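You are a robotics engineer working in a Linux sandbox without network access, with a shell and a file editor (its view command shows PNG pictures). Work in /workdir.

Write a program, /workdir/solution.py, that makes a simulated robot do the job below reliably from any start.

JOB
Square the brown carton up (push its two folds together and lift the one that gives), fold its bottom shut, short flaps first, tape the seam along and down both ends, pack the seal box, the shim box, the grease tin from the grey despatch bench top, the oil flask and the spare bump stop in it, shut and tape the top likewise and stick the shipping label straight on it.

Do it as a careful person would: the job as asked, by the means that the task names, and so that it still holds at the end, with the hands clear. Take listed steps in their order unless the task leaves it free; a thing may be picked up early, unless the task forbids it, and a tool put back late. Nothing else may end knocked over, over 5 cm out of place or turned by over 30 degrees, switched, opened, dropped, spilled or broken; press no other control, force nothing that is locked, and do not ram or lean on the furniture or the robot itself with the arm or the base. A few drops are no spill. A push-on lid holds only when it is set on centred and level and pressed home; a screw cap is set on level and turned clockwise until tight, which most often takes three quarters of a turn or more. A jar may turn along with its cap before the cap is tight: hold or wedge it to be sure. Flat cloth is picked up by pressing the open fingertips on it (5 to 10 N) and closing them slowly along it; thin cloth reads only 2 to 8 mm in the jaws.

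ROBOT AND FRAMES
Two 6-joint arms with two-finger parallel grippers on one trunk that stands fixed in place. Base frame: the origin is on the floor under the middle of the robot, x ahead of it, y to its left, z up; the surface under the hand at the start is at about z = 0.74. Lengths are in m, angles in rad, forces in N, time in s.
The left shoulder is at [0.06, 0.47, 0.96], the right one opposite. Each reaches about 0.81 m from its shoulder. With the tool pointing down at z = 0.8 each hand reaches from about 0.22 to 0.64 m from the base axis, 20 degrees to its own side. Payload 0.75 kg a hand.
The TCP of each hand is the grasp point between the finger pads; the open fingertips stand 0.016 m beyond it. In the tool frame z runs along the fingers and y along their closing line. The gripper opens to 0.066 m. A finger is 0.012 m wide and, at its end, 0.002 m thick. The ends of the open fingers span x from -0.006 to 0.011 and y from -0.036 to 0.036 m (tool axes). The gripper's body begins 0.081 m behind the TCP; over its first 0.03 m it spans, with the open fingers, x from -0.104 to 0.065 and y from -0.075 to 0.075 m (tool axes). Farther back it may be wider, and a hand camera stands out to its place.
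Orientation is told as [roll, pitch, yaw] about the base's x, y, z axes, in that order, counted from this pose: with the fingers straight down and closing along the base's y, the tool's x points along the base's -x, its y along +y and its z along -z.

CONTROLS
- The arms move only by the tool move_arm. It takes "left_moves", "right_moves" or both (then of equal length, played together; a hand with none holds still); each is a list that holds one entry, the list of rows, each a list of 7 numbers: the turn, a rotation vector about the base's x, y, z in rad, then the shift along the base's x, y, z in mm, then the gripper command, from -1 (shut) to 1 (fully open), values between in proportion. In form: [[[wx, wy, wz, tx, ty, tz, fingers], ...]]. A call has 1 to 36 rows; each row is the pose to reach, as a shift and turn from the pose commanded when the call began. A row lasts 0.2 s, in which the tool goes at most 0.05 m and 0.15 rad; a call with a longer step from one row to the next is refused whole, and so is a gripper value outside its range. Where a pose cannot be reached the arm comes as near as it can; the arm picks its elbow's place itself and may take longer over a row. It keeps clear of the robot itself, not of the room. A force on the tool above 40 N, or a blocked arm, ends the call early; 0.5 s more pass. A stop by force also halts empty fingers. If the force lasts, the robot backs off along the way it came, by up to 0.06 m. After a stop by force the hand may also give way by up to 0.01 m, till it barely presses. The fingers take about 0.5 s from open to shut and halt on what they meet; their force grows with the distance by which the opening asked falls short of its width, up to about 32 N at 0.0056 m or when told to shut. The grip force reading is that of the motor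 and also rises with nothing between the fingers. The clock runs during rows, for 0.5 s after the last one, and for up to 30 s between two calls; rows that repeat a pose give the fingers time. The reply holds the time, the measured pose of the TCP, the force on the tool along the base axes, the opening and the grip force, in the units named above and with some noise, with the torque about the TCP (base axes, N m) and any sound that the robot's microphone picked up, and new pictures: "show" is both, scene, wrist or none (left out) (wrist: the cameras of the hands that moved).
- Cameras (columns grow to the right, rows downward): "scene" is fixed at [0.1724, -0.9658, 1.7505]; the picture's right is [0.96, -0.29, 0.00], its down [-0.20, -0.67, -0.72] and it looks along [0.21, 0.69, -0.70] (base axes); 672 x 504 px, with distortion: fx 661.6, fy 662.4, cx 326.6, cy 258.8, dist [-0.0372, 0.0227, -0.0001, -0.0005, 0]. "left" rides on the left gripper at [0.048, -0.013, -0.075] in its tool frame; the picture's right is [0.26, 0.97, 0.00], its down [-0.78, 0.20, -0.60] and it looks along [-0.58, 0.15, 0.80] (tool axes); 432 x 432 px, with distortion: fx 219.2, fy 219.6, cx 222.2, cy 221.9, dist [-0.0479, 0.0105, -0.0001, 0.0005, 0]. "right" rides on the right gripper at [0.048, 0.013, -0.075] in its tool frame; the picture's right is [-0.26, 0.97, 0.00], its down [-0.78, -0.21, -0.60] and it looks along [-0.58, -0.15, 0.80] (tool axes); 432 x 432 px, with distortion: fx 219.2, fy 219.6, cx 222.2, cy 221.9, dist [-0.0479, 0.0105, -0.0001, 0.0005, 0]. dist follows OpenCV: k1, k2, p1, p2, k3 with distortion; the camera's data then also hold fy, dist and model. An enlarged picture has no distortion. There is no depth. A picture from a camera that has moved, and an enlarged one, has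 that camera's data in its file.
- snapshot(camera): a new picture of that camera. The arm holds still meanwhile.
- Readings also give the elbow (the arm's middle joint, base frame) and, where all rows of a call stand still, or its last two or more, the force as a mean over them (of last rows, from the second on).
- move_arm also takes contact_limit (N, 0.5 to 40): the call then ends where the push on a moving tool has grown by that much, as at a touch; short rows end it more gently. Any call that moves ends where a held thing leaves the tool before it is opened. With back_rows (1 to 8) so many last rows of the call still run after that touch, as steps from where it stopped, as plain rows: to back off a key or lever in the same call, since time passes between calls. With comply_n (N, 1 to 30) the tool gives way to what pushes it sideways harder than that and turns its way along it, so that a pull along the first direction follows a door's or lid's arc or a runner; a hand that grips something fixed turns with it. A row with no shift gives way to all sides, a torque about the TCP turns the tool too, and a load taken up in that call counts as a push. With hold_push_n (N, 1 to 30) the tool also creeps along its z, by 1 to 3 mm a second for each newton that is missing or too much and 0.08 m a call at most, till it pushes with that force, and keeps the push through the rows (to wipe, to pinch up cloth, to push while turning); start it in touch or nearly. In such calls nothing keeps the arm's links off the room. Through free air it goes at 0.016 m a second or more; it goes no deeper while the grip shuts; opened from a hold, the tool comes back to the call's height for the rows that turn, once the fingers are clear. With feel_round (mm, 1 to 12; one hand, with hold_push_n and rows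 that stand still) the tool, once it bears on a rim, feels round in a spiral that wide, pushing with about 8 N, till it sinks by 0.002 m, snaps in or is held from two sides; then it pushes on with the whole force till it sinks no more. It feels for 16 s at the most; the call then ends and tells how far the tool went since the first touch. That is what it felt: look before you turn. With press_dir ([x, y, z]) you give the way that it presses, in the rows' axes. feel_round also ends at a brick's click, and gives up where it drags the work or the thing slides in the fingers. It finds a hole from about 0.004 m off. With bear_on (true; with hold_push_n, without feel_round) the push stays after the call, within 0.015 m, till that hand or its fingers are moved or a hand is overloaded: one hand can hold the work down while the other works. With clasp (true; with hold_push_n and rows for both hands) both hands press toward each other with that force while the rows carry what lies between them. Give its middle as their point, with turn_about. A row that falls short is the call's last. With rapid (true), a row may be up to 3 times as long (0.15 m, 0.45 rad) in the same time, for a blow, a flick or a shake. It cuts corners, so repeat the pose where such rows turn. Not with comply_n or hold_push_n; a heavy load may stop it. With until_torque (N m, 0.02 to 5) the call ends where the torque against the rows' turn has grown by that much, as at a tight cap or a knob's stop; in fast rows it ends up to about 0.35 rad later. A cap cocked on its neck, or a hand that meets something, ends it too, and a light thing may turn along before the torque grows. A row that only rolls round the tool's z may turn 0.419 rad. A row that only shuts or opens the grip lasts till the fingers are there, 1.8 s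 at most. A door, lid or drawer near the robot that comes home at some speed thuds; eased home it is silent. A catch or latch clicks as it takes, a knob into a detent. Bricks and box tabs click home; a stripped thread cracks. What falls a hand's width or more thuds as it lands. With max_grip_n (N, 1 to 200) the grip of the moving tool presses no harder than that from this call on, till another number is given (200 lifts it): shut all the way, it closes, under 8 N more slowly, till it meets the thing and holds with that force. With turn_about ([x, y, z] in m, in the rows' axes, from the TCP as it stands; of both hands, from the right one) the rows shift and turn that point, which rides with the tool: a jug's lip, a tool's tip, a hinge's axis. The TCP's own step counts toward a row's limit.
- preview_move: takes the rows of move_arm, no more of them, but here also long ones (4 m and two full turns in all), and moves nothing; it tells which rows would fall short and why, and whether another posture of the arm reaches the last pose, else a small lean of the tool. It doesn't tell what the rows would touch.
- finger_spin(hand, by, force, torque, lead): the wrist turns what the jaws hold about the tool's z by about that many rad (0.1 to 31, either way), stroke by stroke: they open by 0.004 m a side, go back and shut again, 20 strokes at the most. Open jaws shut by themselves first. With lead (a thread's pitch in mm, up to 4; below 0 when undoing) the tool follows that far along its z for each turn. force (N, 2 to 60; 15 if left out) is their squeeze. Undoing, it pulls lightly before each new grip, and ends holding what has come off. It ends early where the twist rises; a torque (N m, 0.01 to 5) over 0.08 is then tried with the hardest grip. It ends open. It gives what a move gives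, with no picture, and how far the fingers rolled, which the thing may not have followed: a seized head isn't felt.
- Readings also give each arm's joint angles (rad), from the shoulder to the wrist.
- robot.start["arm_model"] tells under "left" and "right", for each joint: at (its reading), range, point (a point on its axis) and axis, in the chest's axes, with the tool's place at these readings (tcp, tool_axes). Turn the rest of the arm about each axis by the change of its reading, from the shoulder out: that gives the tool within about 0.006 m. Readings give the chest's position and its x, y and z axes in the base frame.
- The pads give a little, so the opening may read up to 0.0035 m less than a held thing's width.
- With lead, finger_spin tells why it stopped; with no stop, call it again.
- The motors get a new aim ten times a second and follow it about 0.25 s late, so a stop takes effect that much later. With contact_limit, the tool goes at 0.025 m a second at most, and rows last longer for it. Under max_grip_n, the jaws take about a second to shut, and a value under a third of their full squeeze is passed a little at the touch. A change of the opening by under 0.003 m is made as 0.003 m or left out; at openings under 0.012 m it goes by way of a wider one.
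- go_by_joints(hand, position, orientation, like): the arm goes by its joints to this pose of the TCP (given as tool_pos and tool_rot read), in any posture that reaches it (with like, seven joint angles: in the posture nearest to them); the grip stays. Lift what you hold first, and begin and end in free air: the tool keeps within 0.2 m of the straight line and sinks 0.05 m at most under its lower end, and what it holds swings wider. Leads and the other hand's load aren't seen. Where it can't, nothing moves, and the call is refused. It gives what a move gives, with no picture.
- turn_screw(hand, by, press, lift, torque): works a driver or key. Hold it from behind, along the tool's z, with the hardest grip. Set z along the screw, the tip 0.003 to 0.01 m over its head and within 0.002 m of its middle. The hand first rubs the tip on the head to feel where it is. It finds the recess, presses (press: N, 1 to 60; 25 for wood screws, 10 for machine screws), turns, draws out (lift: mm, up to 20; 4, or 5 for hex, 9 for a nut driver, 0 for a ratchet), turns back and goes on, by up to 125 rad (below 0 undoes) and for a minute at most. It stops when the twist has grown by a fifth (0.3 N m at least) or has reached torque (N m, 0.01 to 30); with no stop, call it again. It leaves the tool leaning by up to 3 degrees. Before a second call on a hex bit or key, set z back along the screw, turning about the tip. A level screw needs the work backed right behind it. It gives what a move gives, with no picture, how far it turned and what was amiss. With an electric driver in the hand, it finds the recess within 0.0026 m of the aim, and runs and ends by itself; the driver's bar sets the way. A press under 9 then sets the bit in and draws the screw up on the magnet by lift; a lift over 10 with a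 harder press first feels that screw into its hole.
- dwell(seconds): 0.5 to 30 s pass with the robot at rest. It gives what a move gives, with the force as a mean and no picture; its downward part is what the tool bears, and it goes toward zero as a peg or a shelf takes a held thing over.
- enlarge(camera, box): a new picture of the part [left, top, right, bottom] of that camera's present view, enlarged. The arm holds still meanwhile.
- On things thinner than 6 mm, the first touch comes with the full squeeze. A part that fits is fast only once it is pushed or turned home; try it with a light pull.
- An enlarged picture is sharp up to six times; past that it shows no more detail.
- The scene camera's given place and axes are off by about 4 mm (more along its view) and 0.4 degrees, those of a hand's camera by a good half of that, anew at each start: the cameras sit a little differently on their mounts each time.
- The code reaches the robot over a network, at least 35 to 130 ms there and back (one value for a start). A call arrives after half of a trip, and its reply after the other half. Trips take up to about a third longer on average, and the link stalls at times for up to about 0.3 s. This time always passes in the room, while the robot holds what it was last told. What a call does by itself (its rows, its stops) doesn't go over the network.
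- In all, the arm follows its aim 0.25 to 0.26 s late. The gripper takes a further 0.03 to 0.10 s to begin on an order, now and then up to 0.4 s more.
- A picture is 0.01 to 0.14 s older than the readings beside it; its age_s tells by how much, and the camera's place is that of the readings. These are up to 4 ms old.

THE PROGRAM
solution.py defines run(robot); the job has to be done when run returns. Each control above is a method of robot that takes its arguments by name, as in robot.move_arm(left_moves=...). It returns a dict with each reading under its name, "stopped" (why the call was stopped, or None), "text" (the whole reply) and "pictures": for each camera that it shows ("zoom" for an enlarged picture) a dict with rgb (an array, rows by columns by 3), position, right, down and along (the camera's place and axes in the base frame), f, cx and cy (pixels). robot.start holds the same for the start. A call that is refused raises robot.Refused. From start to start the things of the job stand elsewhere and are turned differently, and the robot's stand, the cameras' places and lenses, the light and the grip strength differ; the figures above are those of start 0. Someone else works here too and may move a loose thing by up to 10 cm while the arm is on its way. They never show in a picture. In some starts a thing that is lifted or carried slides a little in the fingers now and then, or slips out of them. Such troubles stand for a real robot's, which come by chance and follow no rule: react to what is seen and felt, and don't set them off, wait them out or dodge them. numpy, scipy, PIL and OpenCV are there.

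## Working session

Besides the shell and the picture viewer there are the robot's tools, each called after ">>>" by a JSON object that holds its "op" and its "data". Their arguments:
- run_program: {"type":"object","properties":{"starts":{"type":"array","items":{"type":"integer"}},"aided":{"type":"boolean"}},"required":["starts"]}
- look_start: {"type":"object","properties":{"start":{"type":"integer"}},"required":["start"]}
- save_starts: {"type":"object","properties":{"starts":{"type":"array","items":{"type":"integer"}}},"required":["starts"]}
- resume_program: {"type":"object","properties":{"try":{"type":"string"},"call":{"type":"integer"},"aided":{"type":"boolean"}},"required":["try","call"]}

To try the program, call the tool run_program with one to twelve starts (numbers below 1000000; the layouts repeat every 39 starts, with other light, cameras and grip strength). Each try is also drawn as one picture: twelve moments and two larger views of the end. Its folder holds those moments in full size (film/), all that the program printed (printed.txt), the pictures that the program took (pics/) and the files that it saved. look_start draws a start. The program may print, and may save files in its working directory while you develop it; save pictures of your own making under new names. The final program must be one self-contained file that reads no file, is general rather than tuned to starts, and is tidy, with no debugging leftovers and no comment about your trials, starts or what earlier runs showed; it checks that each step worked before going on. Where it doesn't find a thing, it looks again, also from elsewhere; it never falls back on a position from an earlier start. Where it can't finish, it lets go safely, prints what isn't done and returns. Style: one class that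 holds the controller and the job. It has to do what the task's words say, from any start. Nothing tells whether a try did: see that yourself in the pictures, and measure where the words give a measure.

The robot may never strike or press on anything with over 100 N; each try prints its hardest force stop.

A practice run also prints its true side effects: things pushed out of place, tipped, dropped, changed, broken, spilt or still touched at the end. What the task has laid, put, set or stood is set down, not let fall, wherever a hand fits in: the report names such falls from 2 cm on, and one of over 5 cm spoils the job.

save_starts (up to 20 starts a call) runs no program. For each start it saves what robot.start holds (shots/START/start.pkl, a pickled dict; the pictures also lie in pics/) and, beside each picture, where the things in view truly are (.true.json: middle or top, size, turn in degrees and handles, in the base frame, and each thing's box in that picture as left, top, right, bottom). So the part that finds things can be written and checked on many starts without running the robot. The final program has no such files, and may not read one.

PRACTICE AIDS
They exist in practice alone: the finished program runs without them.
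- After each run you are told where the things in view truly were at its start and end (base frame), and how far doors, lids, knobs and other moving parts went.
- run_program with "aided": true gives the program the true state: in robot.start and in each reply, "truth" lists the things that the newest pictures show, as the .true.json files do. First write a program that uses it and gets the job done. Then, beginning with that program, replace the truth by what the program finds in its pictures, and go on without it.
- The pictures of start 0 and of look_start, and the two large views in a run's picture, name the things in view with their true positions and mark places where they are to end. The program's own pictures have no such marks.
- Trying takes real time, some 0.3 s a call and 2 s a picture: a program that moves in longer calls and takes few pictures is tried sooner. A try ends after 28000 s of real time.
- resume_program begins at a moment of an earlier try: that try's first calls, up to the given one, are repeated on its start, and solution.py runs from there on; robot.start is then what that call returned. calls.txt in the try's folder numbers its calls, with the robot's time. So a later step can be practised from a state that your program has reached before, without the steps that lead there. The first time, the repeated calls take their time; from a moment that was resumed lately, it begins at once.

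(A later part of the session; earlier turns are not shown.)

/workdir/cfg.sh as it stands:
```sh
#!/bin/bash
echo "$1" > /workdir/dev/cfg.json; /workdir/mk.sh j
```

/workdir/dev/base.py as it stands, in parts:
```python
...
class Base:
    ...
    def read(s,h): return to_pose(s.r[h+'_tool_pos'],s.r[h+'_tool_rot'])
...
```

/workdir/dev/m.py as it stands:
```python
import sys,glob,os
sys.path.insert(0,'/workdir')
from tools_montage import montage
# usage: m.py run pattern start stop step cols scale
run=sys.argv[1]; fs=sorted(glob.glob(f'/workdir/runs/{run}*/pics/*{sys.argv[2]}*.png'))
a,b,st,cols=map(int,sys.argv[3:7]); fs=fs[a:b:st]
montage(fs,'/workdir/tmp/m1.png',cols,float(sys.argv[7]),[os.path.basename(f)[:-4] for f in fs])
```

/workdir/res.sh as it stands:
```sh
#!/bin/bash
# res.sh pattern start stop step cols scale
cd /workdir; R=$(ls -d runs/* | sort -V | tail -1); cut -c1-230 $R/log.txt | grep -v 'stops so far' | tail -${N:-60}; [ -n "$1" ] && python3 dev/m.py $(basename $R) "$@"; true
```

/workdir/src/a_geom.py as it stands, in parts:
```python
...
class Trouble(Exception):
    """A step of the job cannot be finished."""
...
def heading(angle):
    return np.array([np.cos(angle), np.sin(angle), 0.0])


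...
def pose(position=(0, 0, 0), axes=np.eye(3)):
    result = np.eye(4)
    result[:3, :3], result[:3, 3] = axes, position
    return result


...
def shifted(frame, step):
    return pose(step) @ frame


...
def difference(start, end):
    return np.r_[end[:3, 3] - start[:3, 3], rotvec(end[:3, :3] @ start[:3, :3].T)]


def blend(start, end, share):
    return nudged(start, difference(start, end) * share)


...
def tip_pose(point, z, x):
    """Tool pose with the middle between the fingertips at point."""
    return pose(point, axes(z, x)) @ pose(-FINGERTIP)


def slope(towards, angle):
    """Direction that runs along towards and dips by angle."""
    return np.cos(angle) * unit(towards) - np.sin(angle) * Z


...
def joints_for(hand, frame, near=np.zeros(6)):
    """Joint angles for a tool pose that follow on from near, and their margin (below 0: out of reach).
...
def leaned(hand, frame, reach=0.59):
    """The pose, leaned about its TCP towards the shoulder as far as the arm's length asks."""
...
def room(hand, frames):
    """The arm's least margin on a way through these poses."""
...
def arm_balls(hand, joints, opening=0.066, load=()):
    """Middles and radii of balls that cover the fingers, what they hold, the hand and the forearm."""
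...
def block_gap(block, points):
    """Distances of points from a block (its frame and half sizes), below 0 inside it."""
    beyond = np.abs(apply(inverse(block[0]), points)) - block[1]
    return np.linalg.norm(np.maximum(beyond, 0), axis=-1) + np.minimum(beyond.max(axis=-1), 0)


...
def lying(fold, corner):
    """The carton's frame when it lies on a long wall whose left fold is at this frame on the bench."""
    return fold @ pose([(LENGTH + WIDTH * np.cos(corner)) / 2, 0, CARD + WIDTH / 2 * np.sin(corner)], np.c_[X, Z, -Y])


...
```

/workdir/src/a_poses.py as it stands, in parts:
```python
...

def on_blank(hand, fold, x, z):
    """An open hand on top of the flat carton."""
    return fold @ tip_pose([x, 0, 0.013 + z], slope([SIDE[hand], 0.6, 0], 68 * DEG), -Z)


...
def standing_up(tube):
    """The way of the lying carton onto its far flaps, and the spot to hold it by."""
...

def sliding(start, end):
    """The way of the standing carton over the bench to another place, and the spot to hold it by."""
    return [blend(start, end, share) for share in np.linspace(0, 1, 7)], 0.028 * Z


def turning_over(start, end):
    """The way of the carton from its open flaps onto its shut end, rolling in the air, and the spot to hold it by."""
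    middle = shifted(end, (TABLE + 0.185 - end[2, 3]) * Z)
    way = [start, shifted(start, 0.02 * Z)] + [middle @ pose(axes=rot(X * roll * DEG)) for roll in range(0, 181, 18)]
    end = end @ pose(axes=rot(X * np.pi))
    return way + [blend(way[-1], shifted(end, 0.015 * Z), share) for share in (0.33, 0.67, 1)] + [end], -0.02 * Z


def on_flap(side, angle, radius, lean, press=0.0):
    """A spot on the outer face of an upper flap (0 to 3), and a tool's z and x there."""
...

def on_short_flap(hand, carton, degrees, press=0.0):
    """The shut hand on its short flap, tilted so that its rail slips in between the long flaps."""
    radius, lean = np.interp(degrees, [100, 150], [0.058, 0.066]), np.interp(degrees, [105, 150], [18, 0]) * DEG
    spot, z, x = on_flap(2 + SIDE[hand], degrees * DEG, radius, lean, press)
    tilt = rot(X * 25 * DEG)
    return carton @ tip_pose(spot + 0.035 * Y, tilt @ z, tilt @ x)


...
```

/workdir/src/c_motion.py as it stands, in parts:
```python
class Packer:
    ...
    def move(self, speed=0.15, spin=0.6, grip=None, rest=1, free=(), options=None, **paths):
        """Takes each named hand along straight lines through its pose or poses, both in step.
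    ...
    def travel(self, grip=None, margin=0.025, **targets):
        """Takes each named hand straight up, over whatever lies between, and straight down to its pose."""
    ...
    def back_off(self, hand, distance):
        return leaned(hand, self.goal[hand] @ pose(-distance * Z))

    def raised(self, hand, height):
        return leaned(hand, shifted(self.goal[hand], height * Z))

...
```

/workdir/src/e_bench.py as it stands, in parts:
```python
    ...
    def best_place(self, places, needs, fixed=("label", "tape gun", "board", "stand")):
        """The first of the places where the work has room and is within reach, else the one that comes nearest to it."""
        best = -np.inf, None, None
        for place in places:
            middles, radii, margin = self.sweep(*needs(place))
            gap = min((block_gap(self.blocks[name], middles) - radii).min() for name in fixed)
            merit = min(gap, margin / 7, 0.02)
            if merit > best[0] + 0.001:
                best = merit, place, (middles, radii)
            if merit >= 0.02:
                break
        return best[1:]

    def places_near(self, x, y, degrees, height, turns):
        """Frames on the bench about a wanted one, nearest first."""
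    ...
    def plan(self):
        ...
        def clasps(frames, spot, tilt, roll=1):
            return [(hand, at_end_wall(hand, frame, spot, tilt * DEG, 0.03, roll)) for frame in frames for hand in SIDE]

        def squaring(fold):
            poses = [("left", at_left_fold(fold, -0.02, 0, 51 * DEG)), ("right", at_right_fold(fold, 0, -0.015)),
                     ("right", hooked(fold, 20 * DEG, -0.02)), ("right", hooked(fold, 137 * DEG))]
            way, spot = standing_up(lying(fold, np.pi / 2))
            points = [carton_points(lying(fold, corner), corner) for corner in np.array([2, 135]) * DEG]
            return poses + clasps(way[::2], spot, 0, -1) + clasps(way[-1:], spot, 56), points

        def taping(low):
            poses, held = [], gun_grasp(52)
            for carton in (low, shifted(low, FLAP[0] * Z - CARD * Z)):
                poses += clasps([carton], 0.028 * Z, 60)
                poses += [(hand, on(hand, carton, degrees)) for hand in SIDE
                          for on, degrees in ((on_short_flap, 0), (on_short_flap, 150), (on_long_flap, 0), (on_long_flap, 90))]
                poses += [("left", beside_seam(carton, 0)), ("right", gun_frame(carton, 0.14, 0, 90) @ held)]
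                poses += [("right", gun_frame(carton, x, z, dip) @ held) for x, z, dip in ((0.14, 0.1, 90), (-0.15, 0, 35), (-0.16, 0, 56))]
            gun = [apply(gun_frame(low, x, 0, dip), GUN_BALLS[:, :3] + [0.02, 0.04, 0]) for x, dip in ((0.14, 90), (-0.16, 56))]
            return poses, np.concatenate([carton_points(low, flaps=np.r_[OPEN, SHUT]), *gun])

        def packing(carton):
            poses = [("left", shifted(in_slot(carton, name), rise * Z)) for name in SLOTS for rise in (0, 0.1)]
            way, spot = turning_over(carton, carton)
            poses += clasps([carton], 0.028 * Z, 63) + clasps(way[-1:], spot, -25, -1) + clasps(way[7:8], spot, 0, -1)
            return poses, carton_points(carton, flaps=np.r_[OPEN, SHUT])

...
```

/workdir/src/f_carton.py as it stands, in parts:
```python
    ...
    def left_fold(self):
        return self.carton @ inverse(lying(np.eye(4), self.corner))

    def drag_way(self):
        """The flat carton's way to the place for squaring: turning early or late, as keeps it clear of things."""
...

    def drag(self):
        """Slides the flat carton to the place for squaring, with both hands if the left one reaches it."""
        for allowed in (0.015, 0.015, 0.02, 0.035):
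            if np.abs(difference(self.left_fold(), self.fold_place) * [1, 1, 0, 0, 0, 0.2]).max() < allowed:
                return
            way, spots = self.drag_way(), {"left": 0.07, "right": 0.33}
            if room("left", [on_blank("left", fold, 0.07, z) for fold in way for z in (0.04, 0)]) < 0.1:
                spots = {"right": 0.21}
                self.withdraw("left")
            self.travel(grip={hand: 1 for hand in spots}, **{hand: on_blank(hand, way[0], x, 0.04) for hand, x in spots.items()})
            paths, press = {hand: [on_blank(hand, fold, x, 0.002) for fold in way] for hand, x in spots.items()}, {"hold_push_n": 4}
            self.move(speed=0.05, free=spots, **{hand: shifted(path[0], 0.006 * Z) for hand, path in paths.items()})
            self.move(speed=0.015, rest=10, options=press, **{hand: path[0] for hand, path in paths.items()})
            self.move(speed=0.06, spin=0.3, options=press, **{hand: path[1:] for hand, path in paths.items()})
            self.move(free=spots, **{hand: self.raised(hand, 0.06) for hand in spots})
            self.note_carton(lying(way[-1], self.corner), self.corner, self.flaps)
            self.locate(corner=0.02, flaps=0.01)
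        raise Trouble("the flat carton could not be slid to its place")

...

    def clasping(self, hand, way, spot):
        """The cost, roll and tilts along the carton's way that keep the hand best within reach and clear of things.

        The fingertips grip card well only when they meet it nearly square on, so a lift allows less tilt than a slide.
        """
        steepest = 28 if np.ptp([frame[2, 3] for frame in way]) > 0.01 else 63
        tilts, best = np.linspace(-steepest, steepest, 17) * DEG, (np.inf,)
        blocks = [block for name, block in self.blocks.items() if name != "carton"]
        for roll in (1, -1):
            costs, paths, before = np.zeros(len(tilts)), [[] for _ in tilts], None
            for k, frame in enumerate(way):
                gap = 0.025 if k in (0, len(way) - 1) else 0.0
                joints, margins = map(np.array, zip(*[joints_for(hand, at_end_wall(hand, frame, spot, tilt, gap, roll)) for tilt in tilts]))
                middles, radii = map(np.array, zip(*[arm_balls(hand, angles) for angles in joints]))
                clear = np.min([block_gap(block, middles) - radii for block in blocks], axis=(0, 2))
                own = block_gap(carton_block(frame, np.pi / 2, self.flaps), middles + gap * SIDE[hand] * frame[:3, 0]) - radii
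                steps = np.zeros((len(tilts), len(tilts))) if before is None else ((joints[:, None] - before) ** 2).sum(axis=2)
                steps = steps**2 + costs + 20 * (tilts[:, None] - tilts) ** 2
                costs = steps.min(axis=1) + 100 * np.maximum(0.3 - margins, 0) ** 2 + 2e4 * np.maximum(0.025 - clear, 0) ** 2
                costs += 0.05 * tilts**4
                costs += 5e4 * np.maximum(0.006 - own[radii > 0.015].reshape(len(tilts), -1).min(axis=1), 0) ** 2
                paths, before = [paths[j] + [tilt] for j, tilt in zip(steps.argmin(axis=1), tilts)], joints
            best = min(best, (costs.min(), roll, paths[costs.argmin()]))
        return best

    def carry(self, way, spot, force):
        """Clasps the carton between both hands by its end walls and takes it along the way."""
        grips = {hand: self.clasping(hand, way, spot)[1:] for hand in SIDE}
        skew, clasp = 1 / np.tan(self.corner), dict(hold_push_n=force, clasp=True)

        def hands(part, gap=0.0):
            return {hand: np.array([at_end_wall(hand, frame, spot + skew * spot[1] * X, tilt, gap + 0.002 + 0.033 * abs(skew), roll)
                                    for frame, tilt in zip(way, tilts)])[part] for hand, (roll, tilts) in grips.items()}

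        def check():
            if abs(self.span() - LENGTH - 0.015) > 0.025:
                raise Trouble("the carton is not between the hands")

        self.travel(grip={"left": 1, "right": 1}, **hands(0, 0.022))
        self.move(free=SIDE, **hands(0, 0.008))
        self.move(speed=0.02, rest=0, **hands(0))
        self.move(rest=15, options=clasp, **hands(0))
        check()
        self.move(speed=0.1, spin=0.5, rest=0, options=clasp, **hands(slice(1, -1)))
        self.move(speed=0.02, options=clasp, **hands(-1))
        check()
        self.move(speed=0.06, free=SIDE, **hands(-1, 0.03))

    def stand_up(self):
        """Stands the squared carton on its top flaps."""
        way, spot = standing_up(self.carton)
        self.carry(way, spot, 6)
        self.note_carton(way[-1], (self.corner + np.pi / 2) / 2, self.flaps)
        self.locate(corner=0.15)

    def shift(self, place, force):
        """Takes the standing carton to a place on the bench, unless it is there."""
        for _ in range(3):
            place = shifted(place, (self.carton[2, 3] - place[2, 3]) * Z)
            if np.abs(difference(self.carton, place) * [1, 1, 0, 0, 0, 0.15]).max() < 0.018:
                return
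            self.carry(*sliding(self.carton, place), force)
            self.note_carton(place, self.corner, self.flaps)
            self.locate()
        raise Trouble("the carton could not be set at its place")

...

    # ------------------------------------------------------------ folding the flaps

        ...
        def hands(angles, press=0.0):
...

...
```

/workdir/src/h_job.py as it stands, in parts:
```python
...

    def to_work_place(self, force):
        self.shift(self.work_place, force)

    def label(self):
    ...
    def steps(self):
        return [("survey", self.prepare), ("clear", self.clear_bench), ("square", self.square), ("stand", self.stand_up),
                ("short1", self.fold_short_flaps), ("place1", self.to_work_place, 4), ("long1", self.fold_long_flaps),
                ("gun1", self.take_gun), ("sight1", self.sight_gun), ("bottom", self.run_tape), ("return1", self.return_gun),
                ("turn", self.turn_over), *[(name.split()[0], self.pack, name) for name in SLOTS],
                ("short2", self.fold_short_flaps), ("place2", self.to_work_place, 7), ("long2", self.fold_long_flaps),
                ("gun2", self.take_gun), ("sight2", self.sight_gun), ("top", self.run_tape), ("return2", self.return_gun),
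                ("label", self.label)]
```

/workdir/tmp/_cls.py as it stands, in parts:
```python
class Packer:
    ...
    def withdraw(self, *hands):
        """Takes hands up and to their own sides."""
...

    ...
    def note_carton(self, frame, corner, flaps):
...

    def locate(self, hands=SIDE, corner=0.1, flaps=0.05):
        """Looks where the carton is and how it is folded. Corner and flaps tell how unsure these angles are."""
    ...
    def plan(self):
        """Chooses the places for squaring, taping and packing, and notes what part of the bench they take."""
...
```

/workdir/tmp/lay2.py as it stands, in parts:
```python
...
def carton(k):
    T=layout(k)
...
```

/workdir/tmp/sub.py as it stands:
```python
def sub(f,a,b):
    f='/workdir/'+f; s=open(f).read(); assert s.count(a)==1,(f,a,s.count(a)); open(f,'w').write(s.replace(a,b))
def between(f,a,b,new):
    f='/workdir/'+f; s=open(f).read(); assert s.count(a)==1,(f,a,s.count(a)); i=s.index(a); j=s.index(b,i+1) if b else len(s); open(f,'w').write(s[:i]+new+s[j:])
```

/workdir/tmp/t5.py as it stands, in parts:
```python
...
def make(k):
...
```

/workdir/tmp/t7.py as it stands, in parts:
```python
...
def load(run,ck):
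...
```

```bash
cd /workdir; N=120 ./res.sh zoom 0 40 1 5 0.4
```

```text
[264 461] sight 0.72 [ 1.   0.1  4.2 -0.7  0.5 -0.5] err (array([ 6.,  2., -1.]), array([ 1., -1., -4.]))
[265 462] CK sight1 265
[265 462]   real 13
[267 466]   roll [ 0.154  0.    90.     0.     0.   ] -> [154.  -0.  -1.] o0.0218
[268 469]   roll [ 0.136  0.    90.    -5.     0.   ] -> [128.   1.  -0.] o0.0222
[269 471] text heard: rip
[269 471]   roll [ 0.136  0.045 90.    -5.5    0.   ] -> [122.   2.  45.] o0.0226
[270 473] text heard: rip
[270 473]   roll [ 0.136  0.062 90.    -5.5    0.   ] -> [82.  9. 69.] o0.0218
[271 476] text heard: rip, rip
[271 476]   roll [ 0.04   0.066 80.    -1.    -9.   ] -> [37.  2. 67.] o0.0218
[274 484]   run_tape 0.2063 L [ 0.399 -0.006  0.939] e[-2. -3. 18.] F[-12  13  16] o0.0659 R [ 0.41  -0.105  1.128] e[ 1. -2. 22.] F[4 3 7] o0.0218
[275 492] text heard: rip, rip, rip, rip
[275 492]   roll [-0.1    0.066 35.    -1.    -8.   ] -> [-106.   -1.   58.] o0.0222
[276 494] text heard: rip
[276 494]   roll [-0.12   0.066 35.    -1.    -7.   ] -> [-143.   -5.   41.] o0.0218
[277 496] text heard: rip
[277 496]   roll [-0.14   0.036 35.     7.     0.   ] -> [-118.    2.   37.] o0.0230
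[278 498] text heard: rip
[278 498]   roll [-0.14  0.   35.    7.    0.  ] -> [-118.    2.    4.] o0.0230
[279 500]   roll [-0.14  0.   56.    4.    0.  ] -> [-122.    2.    7.] o0.0230
[280 504] text heard: snap
[280 504]   roll [-0.17  0.12 56.    0.    0.  ] -> [-172.    0.  121.] o0.0218
[282 508] CK bottom 282
[282 508]   real 65
[290 528] CK return1 290
[290 528]   real 23
[294 535] locate [ 0.387 -0.082] -35 err [ 6. -4.  0. -1.] moved [ 6. -1.  2.] th 89/88 [90 90 90 90] [90 93 90 92  1  0  0  0]
[294 535]   share 0.53
[297 541]   carry 0.2784 L [ 0.268 -0.     0.92 ] e[ 0. -1.  1.] F[-3 10 -1] o0.0659 R [ 0.506 -0.164  0.92 ] e[1. 1. 0.] F[22 11  1] o0.0655
[298 541]    film TRUE [ 0.381 -0.078  0.876] -34.0 z [0. 0. 1.] th88 b[90 93 90 92] t[? -0 ? -0]
[298 541]       tips [-132.    1.   29.] [146.  -1.  29.]
[299 543]   carry 0.2642 L [ 0.274 -0.005  0.92 ] e[-1. -1.  0.] F[-3  8 -2] o0.0659 R [ 0.499 -0.161  0.919] e[ 1. -1. -0.] F[22 12  1] o0.0655
[300 543]    film TRUE [ 0.381 -0.078  0.876] -34.0 z [0. 0. 1.] th88 b[90 93 90 92] t[? -0 ? -0]
[300 543]       tips [-125.    1.   29.] [139.  -3.  28.]
[301 546]   carry 0.2557 L [ 0.277 -0.016  0.917] e[  2. -12.  -2.] F[-7 14 -1] o0.0659 R [ 0.497 -0.165  0.918] e[-2. -5. -1.] F[24  6  1] o0.0655
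[302 546]    film TRUE [ 0.386 -0.082  0.876] -33.5 z [0. 0. 1.] th88 b[90 93 90 92] t[? -0 ? -0]
[302 546]       tips [-122.   -5.   26.] [134.  -8.  27.]
[303 548]   carry 0.2564 L [0.323 0.068 0.913] e[ 17. -10.  -6.] F[ 4 -1 -1] o0.0659 R [ 0.416 -0.181  0.916] e[ 3. -8. -3.] F[15 -3 -1] o0.0655
[304 548]    film TRUE [ 0.309 -0.074  0.876] -66.5 z [0. 0. 1.] th88 b[? 93 90 92] t[? -0 ? -0]
[304 548]       tips [-120.   70.   22.] [136.  56.  25.]
[305 550]   carry 0.2565 L [0.34  0.086 0.913] e[23. -8. -7.] F[ 0  7 -4] o0.0659 R [ 0.39  -0.175  0.915] e[ 2. -5. -4.] F[13 -5 -1] o0.0659
[306 550]    film TRUE [ 0.29  -0.057  0.876] -75.9 z [-0.01  0.    1.  ] th88 b[? 93 90 92] t[? -0 ? -0]
[306 550]       tips [-121.   84.   22.] [135.  69.  23.]
[307 552]   carry 0.2568 L [0.36  0.101 0.913] e[30. -4. -7.] F[-8 17 -3] o0.0659 R [ 0.36  -0.164  0.913] e[-3.  1. -6.] F[11 -6 -2] o0.0659
[308 552]    film TRUE [ 0.28  -0.032  0.874] -86.9 z [-0.03  0.    1.  ] th88 b[? 93 90 92] t[? -0 ? 0]
[308 552]       tips [-124.   88.   21.] [132.  74.  21.]
[309 553]   carry 0.2771 L [0.344 0.113 0.919] e[ 18. -22.  -1.] F[ 8 -7 -1] o0.0659 R [ 0.348 -0.174  0.919] e[-18.  21.  -0.] F[ 8  6 -3] o0.0655
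[310 553]    film TRUE [ 0.279 -0.031  0.873] -87.1 z [-0.03 -0.    1.  ] th88 b[? 93 90 92] t[? -0 ? 0]
[310 553]       tips [-135.   73.   28.] [142.  62.  28.]
[315 556] locate [ 0.283 -0.037] -88 err [ 4. -7.  3. -1.] moved [-63.  -7.  -5.] th 89/88 [91 90 92 90] [90 93 90 92  1  0  0  0]
[315 556]   share 0.53
[318 565]   carry 0.2678 L [0.278 0.113 0.903] e[ 1. -0. -1.] F[-3  3  2] o0.0659 R [ 0.288 -0.186  0.902] e[-2.  1.  0.] F[-4 -2  4] o0.0655
[319 565]    film TRUE [ 0.279 -0.031  0.873] -87.1 z [-0.03 -0.    1.  ] th88 b[90 93 90 92] t[? -0 ? 0]
[319 565]       tips [-128.    7.   30.] [140.   2.  31.]
[320 567]   carry 0.2531 L [0.278 0.105 0.903] e[ 1. -0. -1.] F[-2  2 -2] o0.0659 R [ 0.29  -0.18   0.901] e[ 1. -1. -1.] F[-5 -4  5] o0.0655
[321 567]    film TRUE [ 0.279 -0.033  0.873] -86.9 z [-0.03 -0.    1.  ] th88 b[90 93 90 92] t[? 0 ? 0]
[321 567]       tips [-122.    7.   30.] [132.   4.  30.]
[322 570]   carry 0.2495 L [0.278 0.103 0.902] e[ 1. -2. -2.] F[-3  6 -1] o0.0659 R [ 0.294 -0.178  0.901] e[ 5.  1. -1.] F[-3 -7  3] o0.0655
[323 570]    film TRUE [ 0.281 -0.034  0.873] -85.9 z [-0.03 -0.    1.  ] th88 b[90 93 90 92] t[? 0 ? -0]
[323 570]       tips [-121.    7.   29.] [129.   3.  30.]
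[324 572]   carry 0.2494 L [0.312 0.107 0.904] e[ 1. -3.  1.] F[-5  7  4] o0.0659 R [ 0.342 -0.173  0.902] e[4. 0. 1.] F[-5 -7  5] o0.0659
[325 572]    film TRUE [ 0.321 -0.03   0.876] -82.9 z [-0. -0.  1.] th88 b[90 93 90 92] t[? 0 ? -0]
[325 572]       tips [-120.    8.   29.] [129.   4.  30.]
[326 573]   carry 0.2493 L [0.32  0.107 0.903] e[ 0. -4. -0.] F[-6  8  5] o0.0659 R [ 0.355 -0.172  0.902] e[4. 0. 1.] F[-6 -7  6] o0.0659
[327 573]    film TRUE [ 0.332 -0.029  0.876] -81.8 z [-0. -0.  1.] th88 b[90 93 90 92] t[? 0 ? -0]
[327 573]       tips [-120.    8.   28.] [129.   4.  29.]
[328 574]   carry 0.2497 L [0.33  0.109 0.903] e[ 1. -3. -1.] F[-6  7  6] o0.0659 R [ 0.367 -0.17   0.902] e[4. 0. 1.] F[-7 -5  6] o0.0659
[329 574]    film TRUE [ 0.342 -0.027  0.876] -81.4 z [ 0. -0.  1.] th88 b[90 93 90 92] t[? 0 ? -0]
[329 574]       tips [-120.    8.   28.] [129.   4.  29.]
[330 576]   carry 0.3014 L [0.324 0.135 0.905] e[-1. -6.  1.] F[ 4 -4 -6] o0.0659 R [ 0.369 -0.195  0.902] e[2. 5. 1.] F[ 8  2 -7] o0.0655
[331 576]    film TRUE [ 0.341 -0.028  0.876] -81.5 z [ 0. -0.  1.] th88 b[90 93 90 92] t[? 0 ? -0]
[331 576]       tips [-147.    7.   29.] [154.   3.  29.]
[336 582] locate [ 0.346 -0.032] -82 err [ 5. -5.  0. -0.] moved [-0. -2.  1.] th 88/88 [90 90 92 90] [90 93 90 92  1  0  0  0]
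[336 582]   share 0.77
[339 591]   carry 0.2733 L [0.323 0.119 0.859] e[-0. -0. -0.] F[-4  5  3] o0.0659 R [ 0.368 -0.183  0.857] e[ 0. -0. -0.] F[-6 -3  5] o0.0655
[340 591]    film TRUE [ 0.341 -0.028  0.876] -81.5 z [ 0. -0.  1.] th88 b[90 93 90 92] t[? 0 ? -0]
[340 591]       tips [-131.    4.  -20.] [142.   3. -20.]
[341 593]   carry 0.2575 L [0.326 0.111 0.859] e[ 1.  0. -0.] F[-5  5  2] o0.0659 R [ 0.366 -0.175  0.857] e[-0. -0. -0.] F[-6 -4  4] o0.0655
[342 593]    film TRUE [ 0.341 -0.028  0.876] -81.5 z [ 0. -0.  1.] th88 b[90 93 90 92] t[? 0 ? -0]
[342 593]       tips [-124.    5.  -20.] [134.   3. -20.]
[343 596]   carry 0.2527 L [0.33  0.109 0.855] e[ 5. -3. -5.] F[-6 10  4] o0.0659 R [ 0.37  -0.173  0.857] e[ 4.  2. -0.] F[ -5 -10   5] o0.0659
[344 596]    film TRUE [ 0.341 -0.029  0.876] -79.0 z [ 0. -0.  1.] th88 b[90 93 90 92] t[? 0 ? -0]
[344 596]       tips [-121.   15.  -24.] [131.   2. -20.]
[345 599]   carry 0.2523 L [0.35  0.11  0.905] e[ 9. -4. -3.] F[-7 12  6] o0.0659 R [ 0.387 -0.172  0.907] e[11. -2. -1.] F[ -5 -12   4] o0.0655
[346 599]    film TRUE [ 0.359 -0.028  0.909] -82.4 z [-0.42  0.02  0.91] th88 b[90 93 90 92] t[? 0 ? -0]
[346 599]       tips [-121.   11.    2.] [130.   2. -15.]
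[347 602]   carry 0.2503 L [0.361 0.109 0.928] e[10. -5. -4.] F[-4 10 -8] o0.0659 R [ 0.399 -0.17   0.933] e[14. -1.  1.] F[10 -7 -7] o0.0655
[348 602]    film TRUE [ 0.373 -0.026  0.927] -86.3 z [-0.99 -0.07 -0.11] th88 b[90 93 90 92] t[? 0 ? -0]
[348 602]       tips [-120.    4.    5.] [129.  -0. -14.]
[349 606]   carry 0.2534 L [0.343 0.107 0.945] e[14. -5. -7.] F[ 6  9 -6] o0.0659 R [ 0.38  -0.173  0.95 ] e[17. -1. -1.] F[ 11 -10  -6] o0.0655
[350 606]    film TRUE [ 0.32  -0.036  0.9  ] -81.9 z [-0.98 -0.15 -0.16] th88 b[? 93 ? 92] t[? 0 1 1]
[350 606]       tips [-120.   42.  -50.] [133.  24. -45.]
[351 608]   carry 0.2551 L [0.338 0.108 0.834] e[ 9. -4. -6.] F[-5 14  4] o0.0659 R [ 0.377 -0.172  0.843] e[14.  0.  6.] F[ -4 -14  12] o0.0655
[352 608]    film TRUE [ 0.312 -0.032  0.829] -82.9 z [-0.99 -0.12  0.  ] th88 b[? 92 90 91] t[? 0 1 1]
[352 608]       tips [-122.   -5.  -43.] [132.   8. -48.]
[353 609]   carry 0.2529 L [0.336 0.107 0.82 ] e[ 7. -4. -5.] F[-6 10  5] o0.0659 R [ 0.37  -0.171  0.821] e[ 7.  1. -1.] F[-5 -9  4] o0.0655
[354 609]    film TRUE [ 0.314 -0.032  0.829] -82.1 z [-0.99 -0.14  0.  ] th88 b[90 92 90 90] t[1 0 ? 1]
[354 609]       tips [-122.  -19.  -41.] [131. -15. -37.]
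[355 611]   carry 0.2932 L [0.328 0.128 0.824] e[  3. -13.  -1.] F[ 5 -3 -7] o0.0659 R [ 0.367 -0.19   0.823] e[ 0. 12.  2.] F[ 6  2 -8] o0.0655
[356 611]    film TRUE [ 0.313 -0.031  0.829] -82.3 z [-0.99 -0.13 -0.  ] th88 b[90 91 90 90] t[? 0 ? 1]
[356 611]       tips [-143.  -15.  -36.] [150. -12. -32.]
[366 620] locate [ 0.354 -0.03 ] -83 err [ 41.   1. -34.  -0.] moved [ 8. -0.  0.] th 90/92 [ 1 11 -2 14] [ 1  0  1  1 90 91 90 90]
[366 620]   share 0.58
[367 622] CK turn 367
[367 622]   real 132
[368 625] END
```

```bash
cd /workdir; cat tmp/t5.py
```

```text
import sys; sys.path.insert(0,'/workdir/dev'); sys.path.insert(0,'/workdir/tmp')
from j import *
def layout(k):
    T={}
    for c in('scene','left','right'):
        d=json.load(open(f'/workdir/shots/{k}/pics/000_{c}.true.json'))
        for t in d['things']: T[t['name']]=t
    return T
class R: pass
def make(k):
    r=R(); r.start=pickle.load(open(f'/workdir/shots/{k}/start.pkl','rb')); os.chdir('/workdir/tmp'); s=J(r); s.out=sys.stdout; T=layout(k)
    if 'brown carton' in T: t=T['brown carton']; F=standing(*t['centre'][:2],t['yaw']*DEG,0)@pose([-.12,0,0])
    else: t=T['brown carton inside']; F=standing(*t['top'][:2],t['yaw']*DEG,0)@pose([-.12,.045,0])
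    s.note_carton(lying(F,2*DEG),2*DEG,np.zeros(8)); del s.blocks['unseen']
    for n in THINGS:
        t=T.get(TN.get(n,n)) or dict(centre=[.42,-.63],yaw=5)
        s.places[n]=standing(*t['centre'][:2],(t['yaw']+90*(n=='label'))*DEG,0); s.blocks[n]=thing_block(n,s.places[n])
    s.near_edge=.22 if k!=25 else .33; s.left_edge=.4; s.blocks['board']=board(pose([max(.55,s.near_edge+.33),-.2,TABLE]),.215)
    return s
if __name__=='__main__':
  for k in map(int,sys.argv[1:]):
    s=make(k); print(k,end=' '); s.plan()
```

```bash
cd /workdir/tmp; cat > t11.py <<'E'
from t5 import *
P={}
for k in range(39):
    s=make(k); print(k,end=' '); s.plan(); P[k]=(s.fold_place,s.work_place,s.pack_place,dict(s.blocks))
pickle.dump(P,open('plans.pkl','wb'))
E
time python3 t11.py | cut -c1-110
```

```text
0 [0 0] plan (0.37,0.04,-90) (0.37,-0.08,-38) (0.35,-0.03,-83) edges 0.22 0.40 t 1.9 ['shim box', 'grease tin'
1 [0 0] plan (0.37,0.04,-90) (0.37,-0.08,-38) (0.35,-0.03,-83) edges 0.22 0.40 t 1.9 ['shim box', 'grease tin'
2 [0 0] plan (0.37,0.04,-90) (0.37,-0.08,-38) (0.35,-0.03,-83) edges 0.22 0.40 t 1.9 ['seal box', 'shim box', 
3 [0 0] plan (0.37,0.04,-90) (0.37,-0.08,-38) (0.35,-0.03,-83) edges 0.22 0.40 t 1.9 ['seal box', 'shim box', 
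4 [0 0] plan (0.37,0.04,-90) (0.35,-0.10,-38) (0.35,-0.03,-83) edges 0.22 0.40 t 2.9 ['seal box', 'shim box', 
5 [0 0] plan (0.35,-0.02,-82) (0.37,-0.08,-38) (0.35,-0.03,-83) edges 0.22 0.40 t 2.9 ['seal box', 'shim box',
6 [0 0] plan (0.35,0.04,-90) (0.37,-0.08,-38) (0.35,-0.03,-83) edges 0.22 0.40 t 1.9 ['shim box', 'grease tin'
7 [0 0] plan (0.35,-0.02,-90) (0.37,-0.08,-38) (0.33,-0.03,-83) edges 0.22 0.40 t 3.0 ['seal box', 'shim box',
8 [0 0] plan (0.35,0.04,-90) (0.37,-0.08,-38) (0.35,-0.03,-83) edges 0.22 0.40 t 1.8 ['seal box', 'shim box', 
9 [0 0] plan (0.35,-0.00,-90) (0.37,-0.08,-38) (0.35,-0.03,-83) edges 0.22 0.40 t 1.9 ['seal box', 'shim box',
10 [0 0] plan (0.37,0.06,-90) (0.35,-0.10,-46) (0.33,-0.05,-75) edges 0.22 0.40 t 3.7 ['seal box', 'shim box',
11 [0 0] plan (0.35,0.04,-90) (0.37,-0.08,-38) (0.35,-0.03,-83) edges 0.22 0.40 t 1.8 ['seal box', 'shim box',
12 [0 0] plan (0.37,0.04,-90) (0.37,-0.08,-38) (0.35,-0.03,-83) edges 0.22 0.40 t 1.8 ['shim box', 'grease tin
13 [0 0] plan (0.35,-0.02,-90) (0.37,-0.08,-38) (0.35,-0.03,-83) edges 0.22 0.40 t 2.9 ['seal box', 'shim box'
14 [0 0] plan (0.35,-0.00,-90) (0.37,-0.08,-38) (0.35,-0.03,-83) edges 0.22 0.40 t 2.0 ['shim box', 'grease ti
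15 [0 0] plan (0.37,0.04,-90) (0.37,-0.08,-38) (0.35,-0.03,-83) edges 0.22 0.40 t 1.7 ['shim box', 'grease tin
16 [0 0] plan (0.35,-0.06,-90) (0.37,-0.08,-38) (0.35,-0.03,-83) edges 0.22 0.40 t 2.2 ['seal box', 'shim box'
17 [0 0] plan (0.35,-0.02,-82) (0.37,-0.08,-38) (0.35,-0.03,-83) edges 0.22 0.40 t 2.5 ['seal box', 'shim box'
18 [0 0] plan (0.37,-0.02,-98) (0.37,-0.08,-38) (0.35,-0.03,-83) edges 0.22 0.40 t 2.7 ['seal box', 'shim box'
19 [0 0] plan (0.37,0.04,-90) (0.37,-0.08,-38) (0.35,-0.03,-83) edges 0.22 0.40 t 1.8 ['seal box', 'shim box',
20 [0 0] plan (0.37,0.04,-90) (0.37,-0.08,-38) (0.35,-0.03,-83) edges 0.22 0.40 t 1.7 ['seal box', 'shim box',
21 [0 0] plan (0.35,0.02,-90) (0.37,-0.08,-38) (0.35,-0.03,-83) edges 0.22 0.40 t 1.9 ['grease tin', 'oil flas
22 [0 0] plan (0.35,-0.00,-90) (0.37,-0.08,-38) (0.35,-0.03,-83) edges 0.22 0.40 t 1.8 ['seal box', 'shim box'
23 [0 0] plan (0.37,0.04,-90) (0.37,-0.08,-38) (0.35,-0.03,-83) edges 0.22 0.40 t 1.5 ['seal box', 'shim box',
24 [0 0] plan (0.37,0.04,-90) (0.37,-0.08,-38) (0.35,-0.03,-83) edges 0.22 0.40 t 1.6 ['seal box', 'shim box']
25 [0 0] plan (0.44,0.04,-90) (0.43,-0.10,-38) (0.44,0.01,-75) edges 0.33 0.40 t 2.3 ['seal box', 'shim box', 
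26 [0 0] plan (0.37,0.04,-90) (0.37,-0.08,-38) (0.35,-0.03,-83) edges 0.22 0.40 t 1.5 ['seal box', 'shim box',
27 [0 0] plan (0.35,0.04,-90) (0.37,-0.08,-38) (0.35,-0.03,-83) edges 0.22 0.40 t 1.5 ['grease tin', 'oil flas
28 [0 0] plan (0.35,0.04,-90) (0.37,-0.08,-38) (0.35,-0.03,-83) edges 0.22 0.40 t 1.6 ['seal box', 'shim box',
29 [0 0] plan (0.37,-0.02,-98) (0.37,-0.08,-38) (0.35,-0.03,-83) edges 0.22 0.40 t 2.6 ['seal box', 'shim box'
30 [0 0] plan (0.35,0.04,-90) (0.37,-0.08,-38) (0.35,-0.03,-83) edges 0.22 0.40 t 1.6 ['seal box', 'shim box',
31 [0 0] plan (0.37,0.04,-90) (0.37,-0.08,-38) (0.35,-0.03,-83) edges 0.22 0.40 t 1.6 ['seal box', 'shim box',
32 [0 0] plan (0.37,0.04,-90) (0.37,-0.08,-38) (0.35,-0.03,-83) edges 0.22 0.40 t 1.6 ['seal box', 'grease tin
33 [0 0] plan (0.35,0.04,-90) (0.37,-0.08,-38) (0.35,-0.03,-83) edges 0.22 0.40 t 1.6 ['seal box', 'shim box',
34 [0 0] plan (0.35,0.04,-90) (0.37,-0.08,-38) (0.35,-0.03,-83) edges 0.22 0.40 t 1.6 ['seal box', 'shim box',
35 [0 0] plan (0.37,0.04,-90) (0.37,-0.08,-38) (0.35,-0.03,-83) edges 0.22 0.40 t 1.6 ['seal box', 'shim box',
36 [0 0] plan (0.37,0.02,-90) (0.37,-0.08,-38) (0.35,-0.03,-83) edges 0.22 0.40 t 1.8 ['seal box', 'shim box',
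37 [0 0] plan (0.37,-0.02,-98) (0.37,-0.08,-38) (0.35,-0.03,-83) edges 0.22 0.40 t 2.8 ['seal box', 'shim box'
38 [0 0] plan (0.37,0.04,-90) (0.37,-0.08,-38) (0.35,-0.03,-83) edges 0.22 0.40 t 1.6 ['seal box', 'shim box',
real	1m20.857s
user	1m20.243s
sys	0m0.214s
```

```bash
cd /workdir/tmp; cat > t12.py <<'E'
from t5 import *
P=pickle.load(open('plans.pkl','rb')); s=make(0)
def ways(kind):
    out=[]
    for k in(0,4,5,10,16,18,25):
        F,W,K,B=P[k]; stood=standing_up(lying(F,np.pi/2))[0][-1]; up=(ON_FLAPS-ON_END)*Z
        for a,b in ([(stood,shifted(W,up)),(K,W)] if kind=='pinch' else [(shifted(W,up),shifted(K,up)),(W,K)]):
            out.append(([blend(a,b,t) for t in(0,.33,.67,1)],[B[n] for n in('label','tape gun','board','stand','left shoulder','right shoulder')]))
    return out
def ev(h,f,W):
    m=min(room(h,[f(C) for C in w]) for w,B in W); g=9
    for w,B in W:
        for C in w:
            mid,r=arm_balls(h,joints_for(h,f(C))[0]); g=min(g,min((block_gap(b,mid)-r).min() for b in B))
    return f'm{m:.2f} g{g*1e3:.0f}'
W=ways('pinch')
for h in SIDE:
  for side in(0,2):
    for roll in(1,-1):
        print(h,side,roll,[(d,ev(h,lambda C:C@tip_pose(on_flap(side,0,.03,0,CARD/2)[0]-SIDE[h]*.075*X,slope(SIDE[h]*X,d*DEG),roll*slope(SIDE[h]*X,(d+90)*DEG)),W)) for d in(35,45,55,70,90,110)])
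W=ways('top')[::2]
for h in SIDE:
    for az in range(0,360,45):
        print(h,az,[(d,ev(h,lambda C:C@tip_pose([-SIDE[h]*.075,0,ON_END],slope(heading(az*DEG),d*DEG),-Z),W)) for d in(58,68,78)])
E
python3 t12.py
```

```text
left 0 1 [(35, 'm-2.01 g38'), (45, 'm-0.16 g44'), (55, 'm0.12 g45'), (70, 'm-0.17 g45'), (90, 'm-0.82 g44'), (110, 'm-1.40 g30')]
left 0 -1 [(35, 'm-1.99 g12'), (45, 'm-1.47 g40'), (55, 'm-1.15 g45'), (70, 'm-0.86 g45'), (90, 'm-0.78 g45'), (110, 'm-1.37 g31')]
left 2 1 [(35, 'm-1.36 g58'), (45, 'm-0.12 g59'), (55, 'm-0.16 g60'), (70, 'm-0.61 g60'), (90, 'm-1.22 g60'), (110, 'm-1.78 g56')]
left 2 -1 [(35, 'm-1.72 g27'), (45, 'm-1.58 g50'), (55, 'm-0.95 g60'), (70, 'm-0.58 g60'), (90, 'm-1.18 g60'), (110, 'm-1.75 g57')]
right 0 1 [(35, 'm0.28 g61'), (45, 'm0.38 g61'), (55, 'm0.42 g62'), (70, 'm0.56 g62'), (90, 'm0.67 g62'), (110, 'm0.47 g61')]
right 0 -1 [(35, 'm0.28 g61'), (45, 'm0.38 g61'), (55, 'm0.42 g62'), (70, 'm0.55 g62'), (90, 'm0.39 g62'), (110, 'm0.28 g61')]
right 2 1 [(35, 'm-0.96 g58'), (45, 'm-0.91 g58'), (55, 'm-0.85 g57'), (70, 'm-0.75 g58'), (90, 'm-0.63 g60'), (110, 'm-0.96 g60')]
right 2 -1 [(35, 'm-0.97 g22'), (45, 'm-0.92 g34'), (55, 'm-0.86 g50'), (70, 'm-0.76 g58'), (90, 'm-0.61 g60'), (110, 'm-0.94 g60')]
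left 0 [(58, 'm0.41 g130'), (68, 'm0.40 g131'), (78, 'm0.05 g131')]
left 45 [(58, 'm0.09 g134'), (68, 'm-0.04 g137'), (78, 'm-0.18 g137')]
left 90 [(58, 'm-0.73 g111'), (68, 'm-0.61 g115'), (78, 'm-0.49 g121')]
left 135 [(58, 'm-1.27 g89'), (68, 'm-1.00 g97'), (78, 'm-0.70 g109')]
left 180 [(58, 'm-1.29 g94'), (68, 'm-1.01 g104'), (78, 'm-0.71 g117')]
left 225 [(58, 'm-0.77 g129'), (68, 'm-0.64 g134'), (78, 'm-0.50 g136')]
left 270 [(58, 'm-0.07 g128'), (68, 'm-0.07 g128'), (78, 'm-0.19 g128')]
left 315 [(58, 'm0.55 g123'), (68, 'm0.38 g124'), (78, 'm0.04 g124')]
right 0 [(58, 'm-0.51 g131'), (68, 'm-0.35 g131'), (78, 'm-0.18 g131')]
right 45 [(58, 'm0.28 g133'), (68, 'm0.21 g133'), (78, 'm0.13 g134')]
right 90 [(58, 'm0.33 g146'), (68, 'm0.60 g146'), (78, 'm0.38 g146')]
right 135 [(58, 'm0.34 g140'), (68, 'm0.59 g140'), (78, 'm0.43 g139')]
right 180 [(58, 'm0.06 g131'), (68, 'm0.14 g131'), (78, 'm0.23 g131')]
right 225 [(58, 'm-0.53 g132'), (68, 'm-0.28 g133'), (78, 'm-0.08 g133')]
right 270 [(58, 'm-0.85 g143'), (68, 'm-0.77 g144'), (78, 'm-0.79 g144')]
right 315 [(58, 'm-0.94 g137'), (68, 'm-0.66 g138'), (78, 'm-0.35 g138')]
```

```bash
cd /workdir/tmp; cat > t13.py <<'E'
exec(open('t12.py').read().split("W=ways('pinch')")[0])
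W=ways('pinch')
def pinch(h,C,side,a,d,x,roll=1,r=.04):
    spot=on_flap(side,a*DEG,r,0,CARD/2)[0]+x*X; R=rot(X*a*DEG*(side-1))
    return C@tip_pose(spot,R@slope(SIDE[h]*X,d*DEG),roll*R@slope(SIDE[h]*X,(d+90)*DEG))
for side in(0,2):
  for a in(0,10,20,30):
    a*=1-side
    print(side,a,[(d,ev('left',lambda C:pinch('left',C,side,a,d,-.09),W)) for d in(35,45,55,65,75)])
E
python3 t13.py
```

```text
0 0 [(35, 'm-2.00 g48'), (45, 'm-0.15 g54'), (55, 'm0.13 g55'), (65, 'm0.07 g55'), (75, 'm-0.25 g55')]
0 10 [(35, 'm-1.88 g49'), (45, 'm-0.13 g61'), (55, 'm0.16 g62'), (65, 'm0.29 g62'), (75, 'm-0.04 g62')]
0 20 [(35, 'm-1.61 g47'), (45, 'm-0.16 g65'), (55, 'm0.12 g68'), (65, 'm0.23 g68'), (75, 'm-0.12 g69')]
0 30 [(35, 'm-1.78 g44'), (45, 'm-1.78 g60'), (55, 'm0.01 g73'), (65, 'm0.09 g74'), (75, 'm-0.26 g74')]
2 0 [(35, 'm-1.40 g68'), (45, 'm-0.11 g69'), (55, 'm-0.10 g70'), (65, 'm-0.37 g70'), (75, 'm-0.68 g70')]
2 -10 [(35, 'm-1.02 g60'), (45, 'm-0.14 g61'), (55, 'm-0.38 g62'), (65, 'm-0.64 g62'), (75, 'm-0.92 g62')]
2 -20 [(35, 'm-1.36 g52'), (45, 'm-0.37 g52'), (55, 'm-0.64 g53'), (65, 'm-0.91 g53'), (75, 'm-1.18 g53')]
2 -30 [(35, 'm-0.30 g42'), (45, 'm-0.59 g43'), (55, 'm-0.88 g43'), (65, 'm-1.16 g44'), (75, 'm-1.43 g44')]
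```

```bash
cd /workdir; cat > tmp/e.py <<'E'
import sys; sys.path.insert(0,'tmp')
from sub import *
between('src/a_poses.py','def sliding','def turning_over','')
sub('src/a_poses.py','def on_short_flap','''def round_flap(hand, carton, angle=0.0, back=0.0):
    """The hand round its own end of the upright long flap that is nearer to the robot."""
    spot = on_flap(0, angle, 0.04, 0, CARD / 2)[0] - 0.09 * SIDE[hand] * X
    return carton @ tip_pose(spot, rot(-X * angle) @ slope(SIDE[hand] * X, 58 * DEG), -Z) @ pose(-back * Z)


def on_lid(hand, carton):
    """An open hand on top of the shut carton."""
    towards = heading({"left": -25, "right": 125}[hand] * DEG)
    return carton @ tip_pose([-0.08 * SIDE[hand], 0, ON_END + 0.003], slope(towards, 63 * DEG), -Z)


def on_short_flap''')
sub('src/a_poses.py','''def on_blank(hand, fold, x, z):
    """An open hand on top of the flat carton."""
    return fold @ tip_pose([x, 0, 0.013 + z], slope''','''def on_blank(hand, fold, x):
    """An open hand on top of the flat carton."""
    return fold @ tip_pose([x, 0, 0.015], slope''')
between('src/f_carton.py','    def drag(self)','            self.note_carton(lying(way[-1]','''    def press_along(self, **paths):
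        """Presses the open fingertips on the carton at their paths' starts and draws it along over the bench."""
        press = {"hold_push_n": 4}
        self.travel(grip={hand: 1 for hand in paths}, **{hand: shifted(path[0], 0.04 * Z) for hand, path in paths.items()})
        self.move(speed=0.05, free=paths, **{hand: shifted(path[0], 0.006 * Z) for hand, path in paths.items()})
        self.move(speed=0.015, rest=10, options=press, **{hand: path[0] for hand, path in paths.items()})
        self.move(speed=0.06, spin=0.3, options=press, **{hand: path[1:] for hand, path in paths.items()})
        self.move(free=paths, **{hand: self.raised(hand, 0.06) for hand in paths})

    def drag(self):
        """Slides the flat carton to the place for squaring, with both hands if the left one reaches it."""
        for allowed in (0.015, 0.015, 0.02, 0.035):
            if np.abs(difference(self.left_fold(), self.fold_place) * [1, 1, 0, 0, 0, 0.2]).max() < allowed:
                return
            way, spots = self.drag_way(), {"left": 0.07, "right": 0.33}
            if room("left", [shifted(on_blank("left", fold, 0.07), z * Z) for fold in way for z in (0.04, 0)]) < 0.1:
                spots = {"right": 0.21}
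                self.withdraw("left")
            self.press_along(**{hand: [on_blank(hand, fold, x) for fold in way] for hand, x in spots.items()})
''')
between('src/f_carton.py','    def clasping','        blocks = [block','''    def clasping(self, hand, way, spot):
        """The hand's roll and tilts along the carton's way that keep it best within reach and clear of things."""
        tilts, best = np.linspace(-28, 28, 17) * DEG, (np.inf,)
''')
sub('src/f_carton.py','        return best\n\n    def carry','        return best[1:]\n\n    def carry')
between('src/f_carton.py','    def carry','        def hands(part','''    def carry(self, way, spot):
        """Takes the carton along the way, clasped at three points of its end walls: by the open right and the shut left hand."""
        grips = {hand: self.clasping(hand, way, spot) for hand in SIDE}
        skew, clasp = 1 / np.tan(self.corner), dict(hold_push_n=7, clasp=True)

''')
sub('src/f_carton.py','''self.travel(grip={"left": 1, "right": 1}, **hands(0, 0.022))''','''self.travel(grip={"left": -1, "right": 1}, **hands(0, 0.022))''')
sub('src/f_carton.py','self.carry(way, spot, 6)','self.carry(way, spot)')
between('src/f_carton.py','    def shift(self','    # ------------------------------------------------------------ folding','''    def tow(self, way):
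        """Draws the open carton over the bench by one of its long flaps."""
        angle = self.flaps[0]
        self.travel(grip={"left": 1, "right": 1}, **{hand: round_flap(hand, way[0], angle, 0.065) for hand in SIDE})
        self.move(speed=0.08, free=SIDE, **{hand: round_flap(hand, way[0], angle) for hand in SIDE})
        self.move(grip={"left": -1, "right": -1}, rest=6, options={"max_grip_n": 12})
        self.move(speed=0.06, spin=0.3, **{hand: [round_flap(hand, frame, angle) for frame in way[1:]] for hand in SIDE})
        self.move(grip={"left": 0, "right": 0}, rest=3)
        self.move(free=SIDE, **{hand: self.back_off(hand, 0.065) for hand in SIDE})

    def shift(self, place):
        """Slides the standing carton to a place on the bench, unless it is there."""
        for _ in range(3):
            place = shifted(place, (self.carton[2, 3] - place[2, 3]) * Z)
            if np.abs(difference(self.carton, place) * [1, 1, 0, 0, 0, 0.15]).max() < 0.015:
                return
            way = [blend(self.carton, place, share) for share in np.linspace(0, 1, 7)]
            if self.flaps[0] > 1:
                self.press_along(**{hand: [on_lid(hand, frame) for frame in way] for hand in SIDE})
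            else:
                self.tow(way)
            self.note_carton(place, self.corner, self.flaps)
            self.locate()
        raise Trouble("the carton could not be set at its place")

    def turn_over(self):
        """Turns the carton from its open flaps onto its taped bottom."""
        self.carry(*turning_over(self.carton, self.pack_place))
        self.note_carton(self.pack_place, np.pi / 2, np.r_[OPEN, SHUT])
        self.locate(corner=0.03, flaps=0.1)
        self.shift(self.pack_place)

''')
sub('src/e_bench.py',' + clasps(way[-1:], spot, 56), points',' + clasps(way[-1:], spot, 20, -1), points')
sub('src/e_bench.py','poses += clasps([carton], 0.028 * Z, 60)','poses += [(hand, round_flap(hand, carton)) for hand in SIDE]')
sub('src/e_bench.py','poses += clasps([carton], 0.028 * Z, 63) + clasps','poses += clasps')
sub('src/h_job.py','''    def to_work_place(self, force):
        self.shift(self.work_place, force)
''','''    def to_work_place(self):
        self.shift(self.work_place)

    def to_pack_place(self):
        self.locate(corner=0.03, flaps=0.02)
        self.shift(self.pack_place)
''')
sub('src/h_job.py','self.to_work_place, 4)','self.to_work_place)')
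sub('src/h_job.py','self.to_work_place, 7)','self.to_work_place)')
sub('src/h_job.py','("turn", self.turn_over)','("back", self.to_pack_place), ("turn", self.turn_over)')
E
python3 tmp/e.py; grep -n "skew" src/f_carton.py; ./cfg.sh '{"resume":["067_start0","return1"],"stop":"turn","fatal":true,"film":["carry"],"verbose":["turn","back"]}'
```

```text
128:        skew, clasp = 1 / np.tan(self.corner), dict(hold_push_n=7, clasp=True)
131:            return {hand: np.array([at_end_wall(hand, frame, spot + skew * spot[1] * X, tilt, gap + 0.002 + 0.033 * abs(skew), roll)
```

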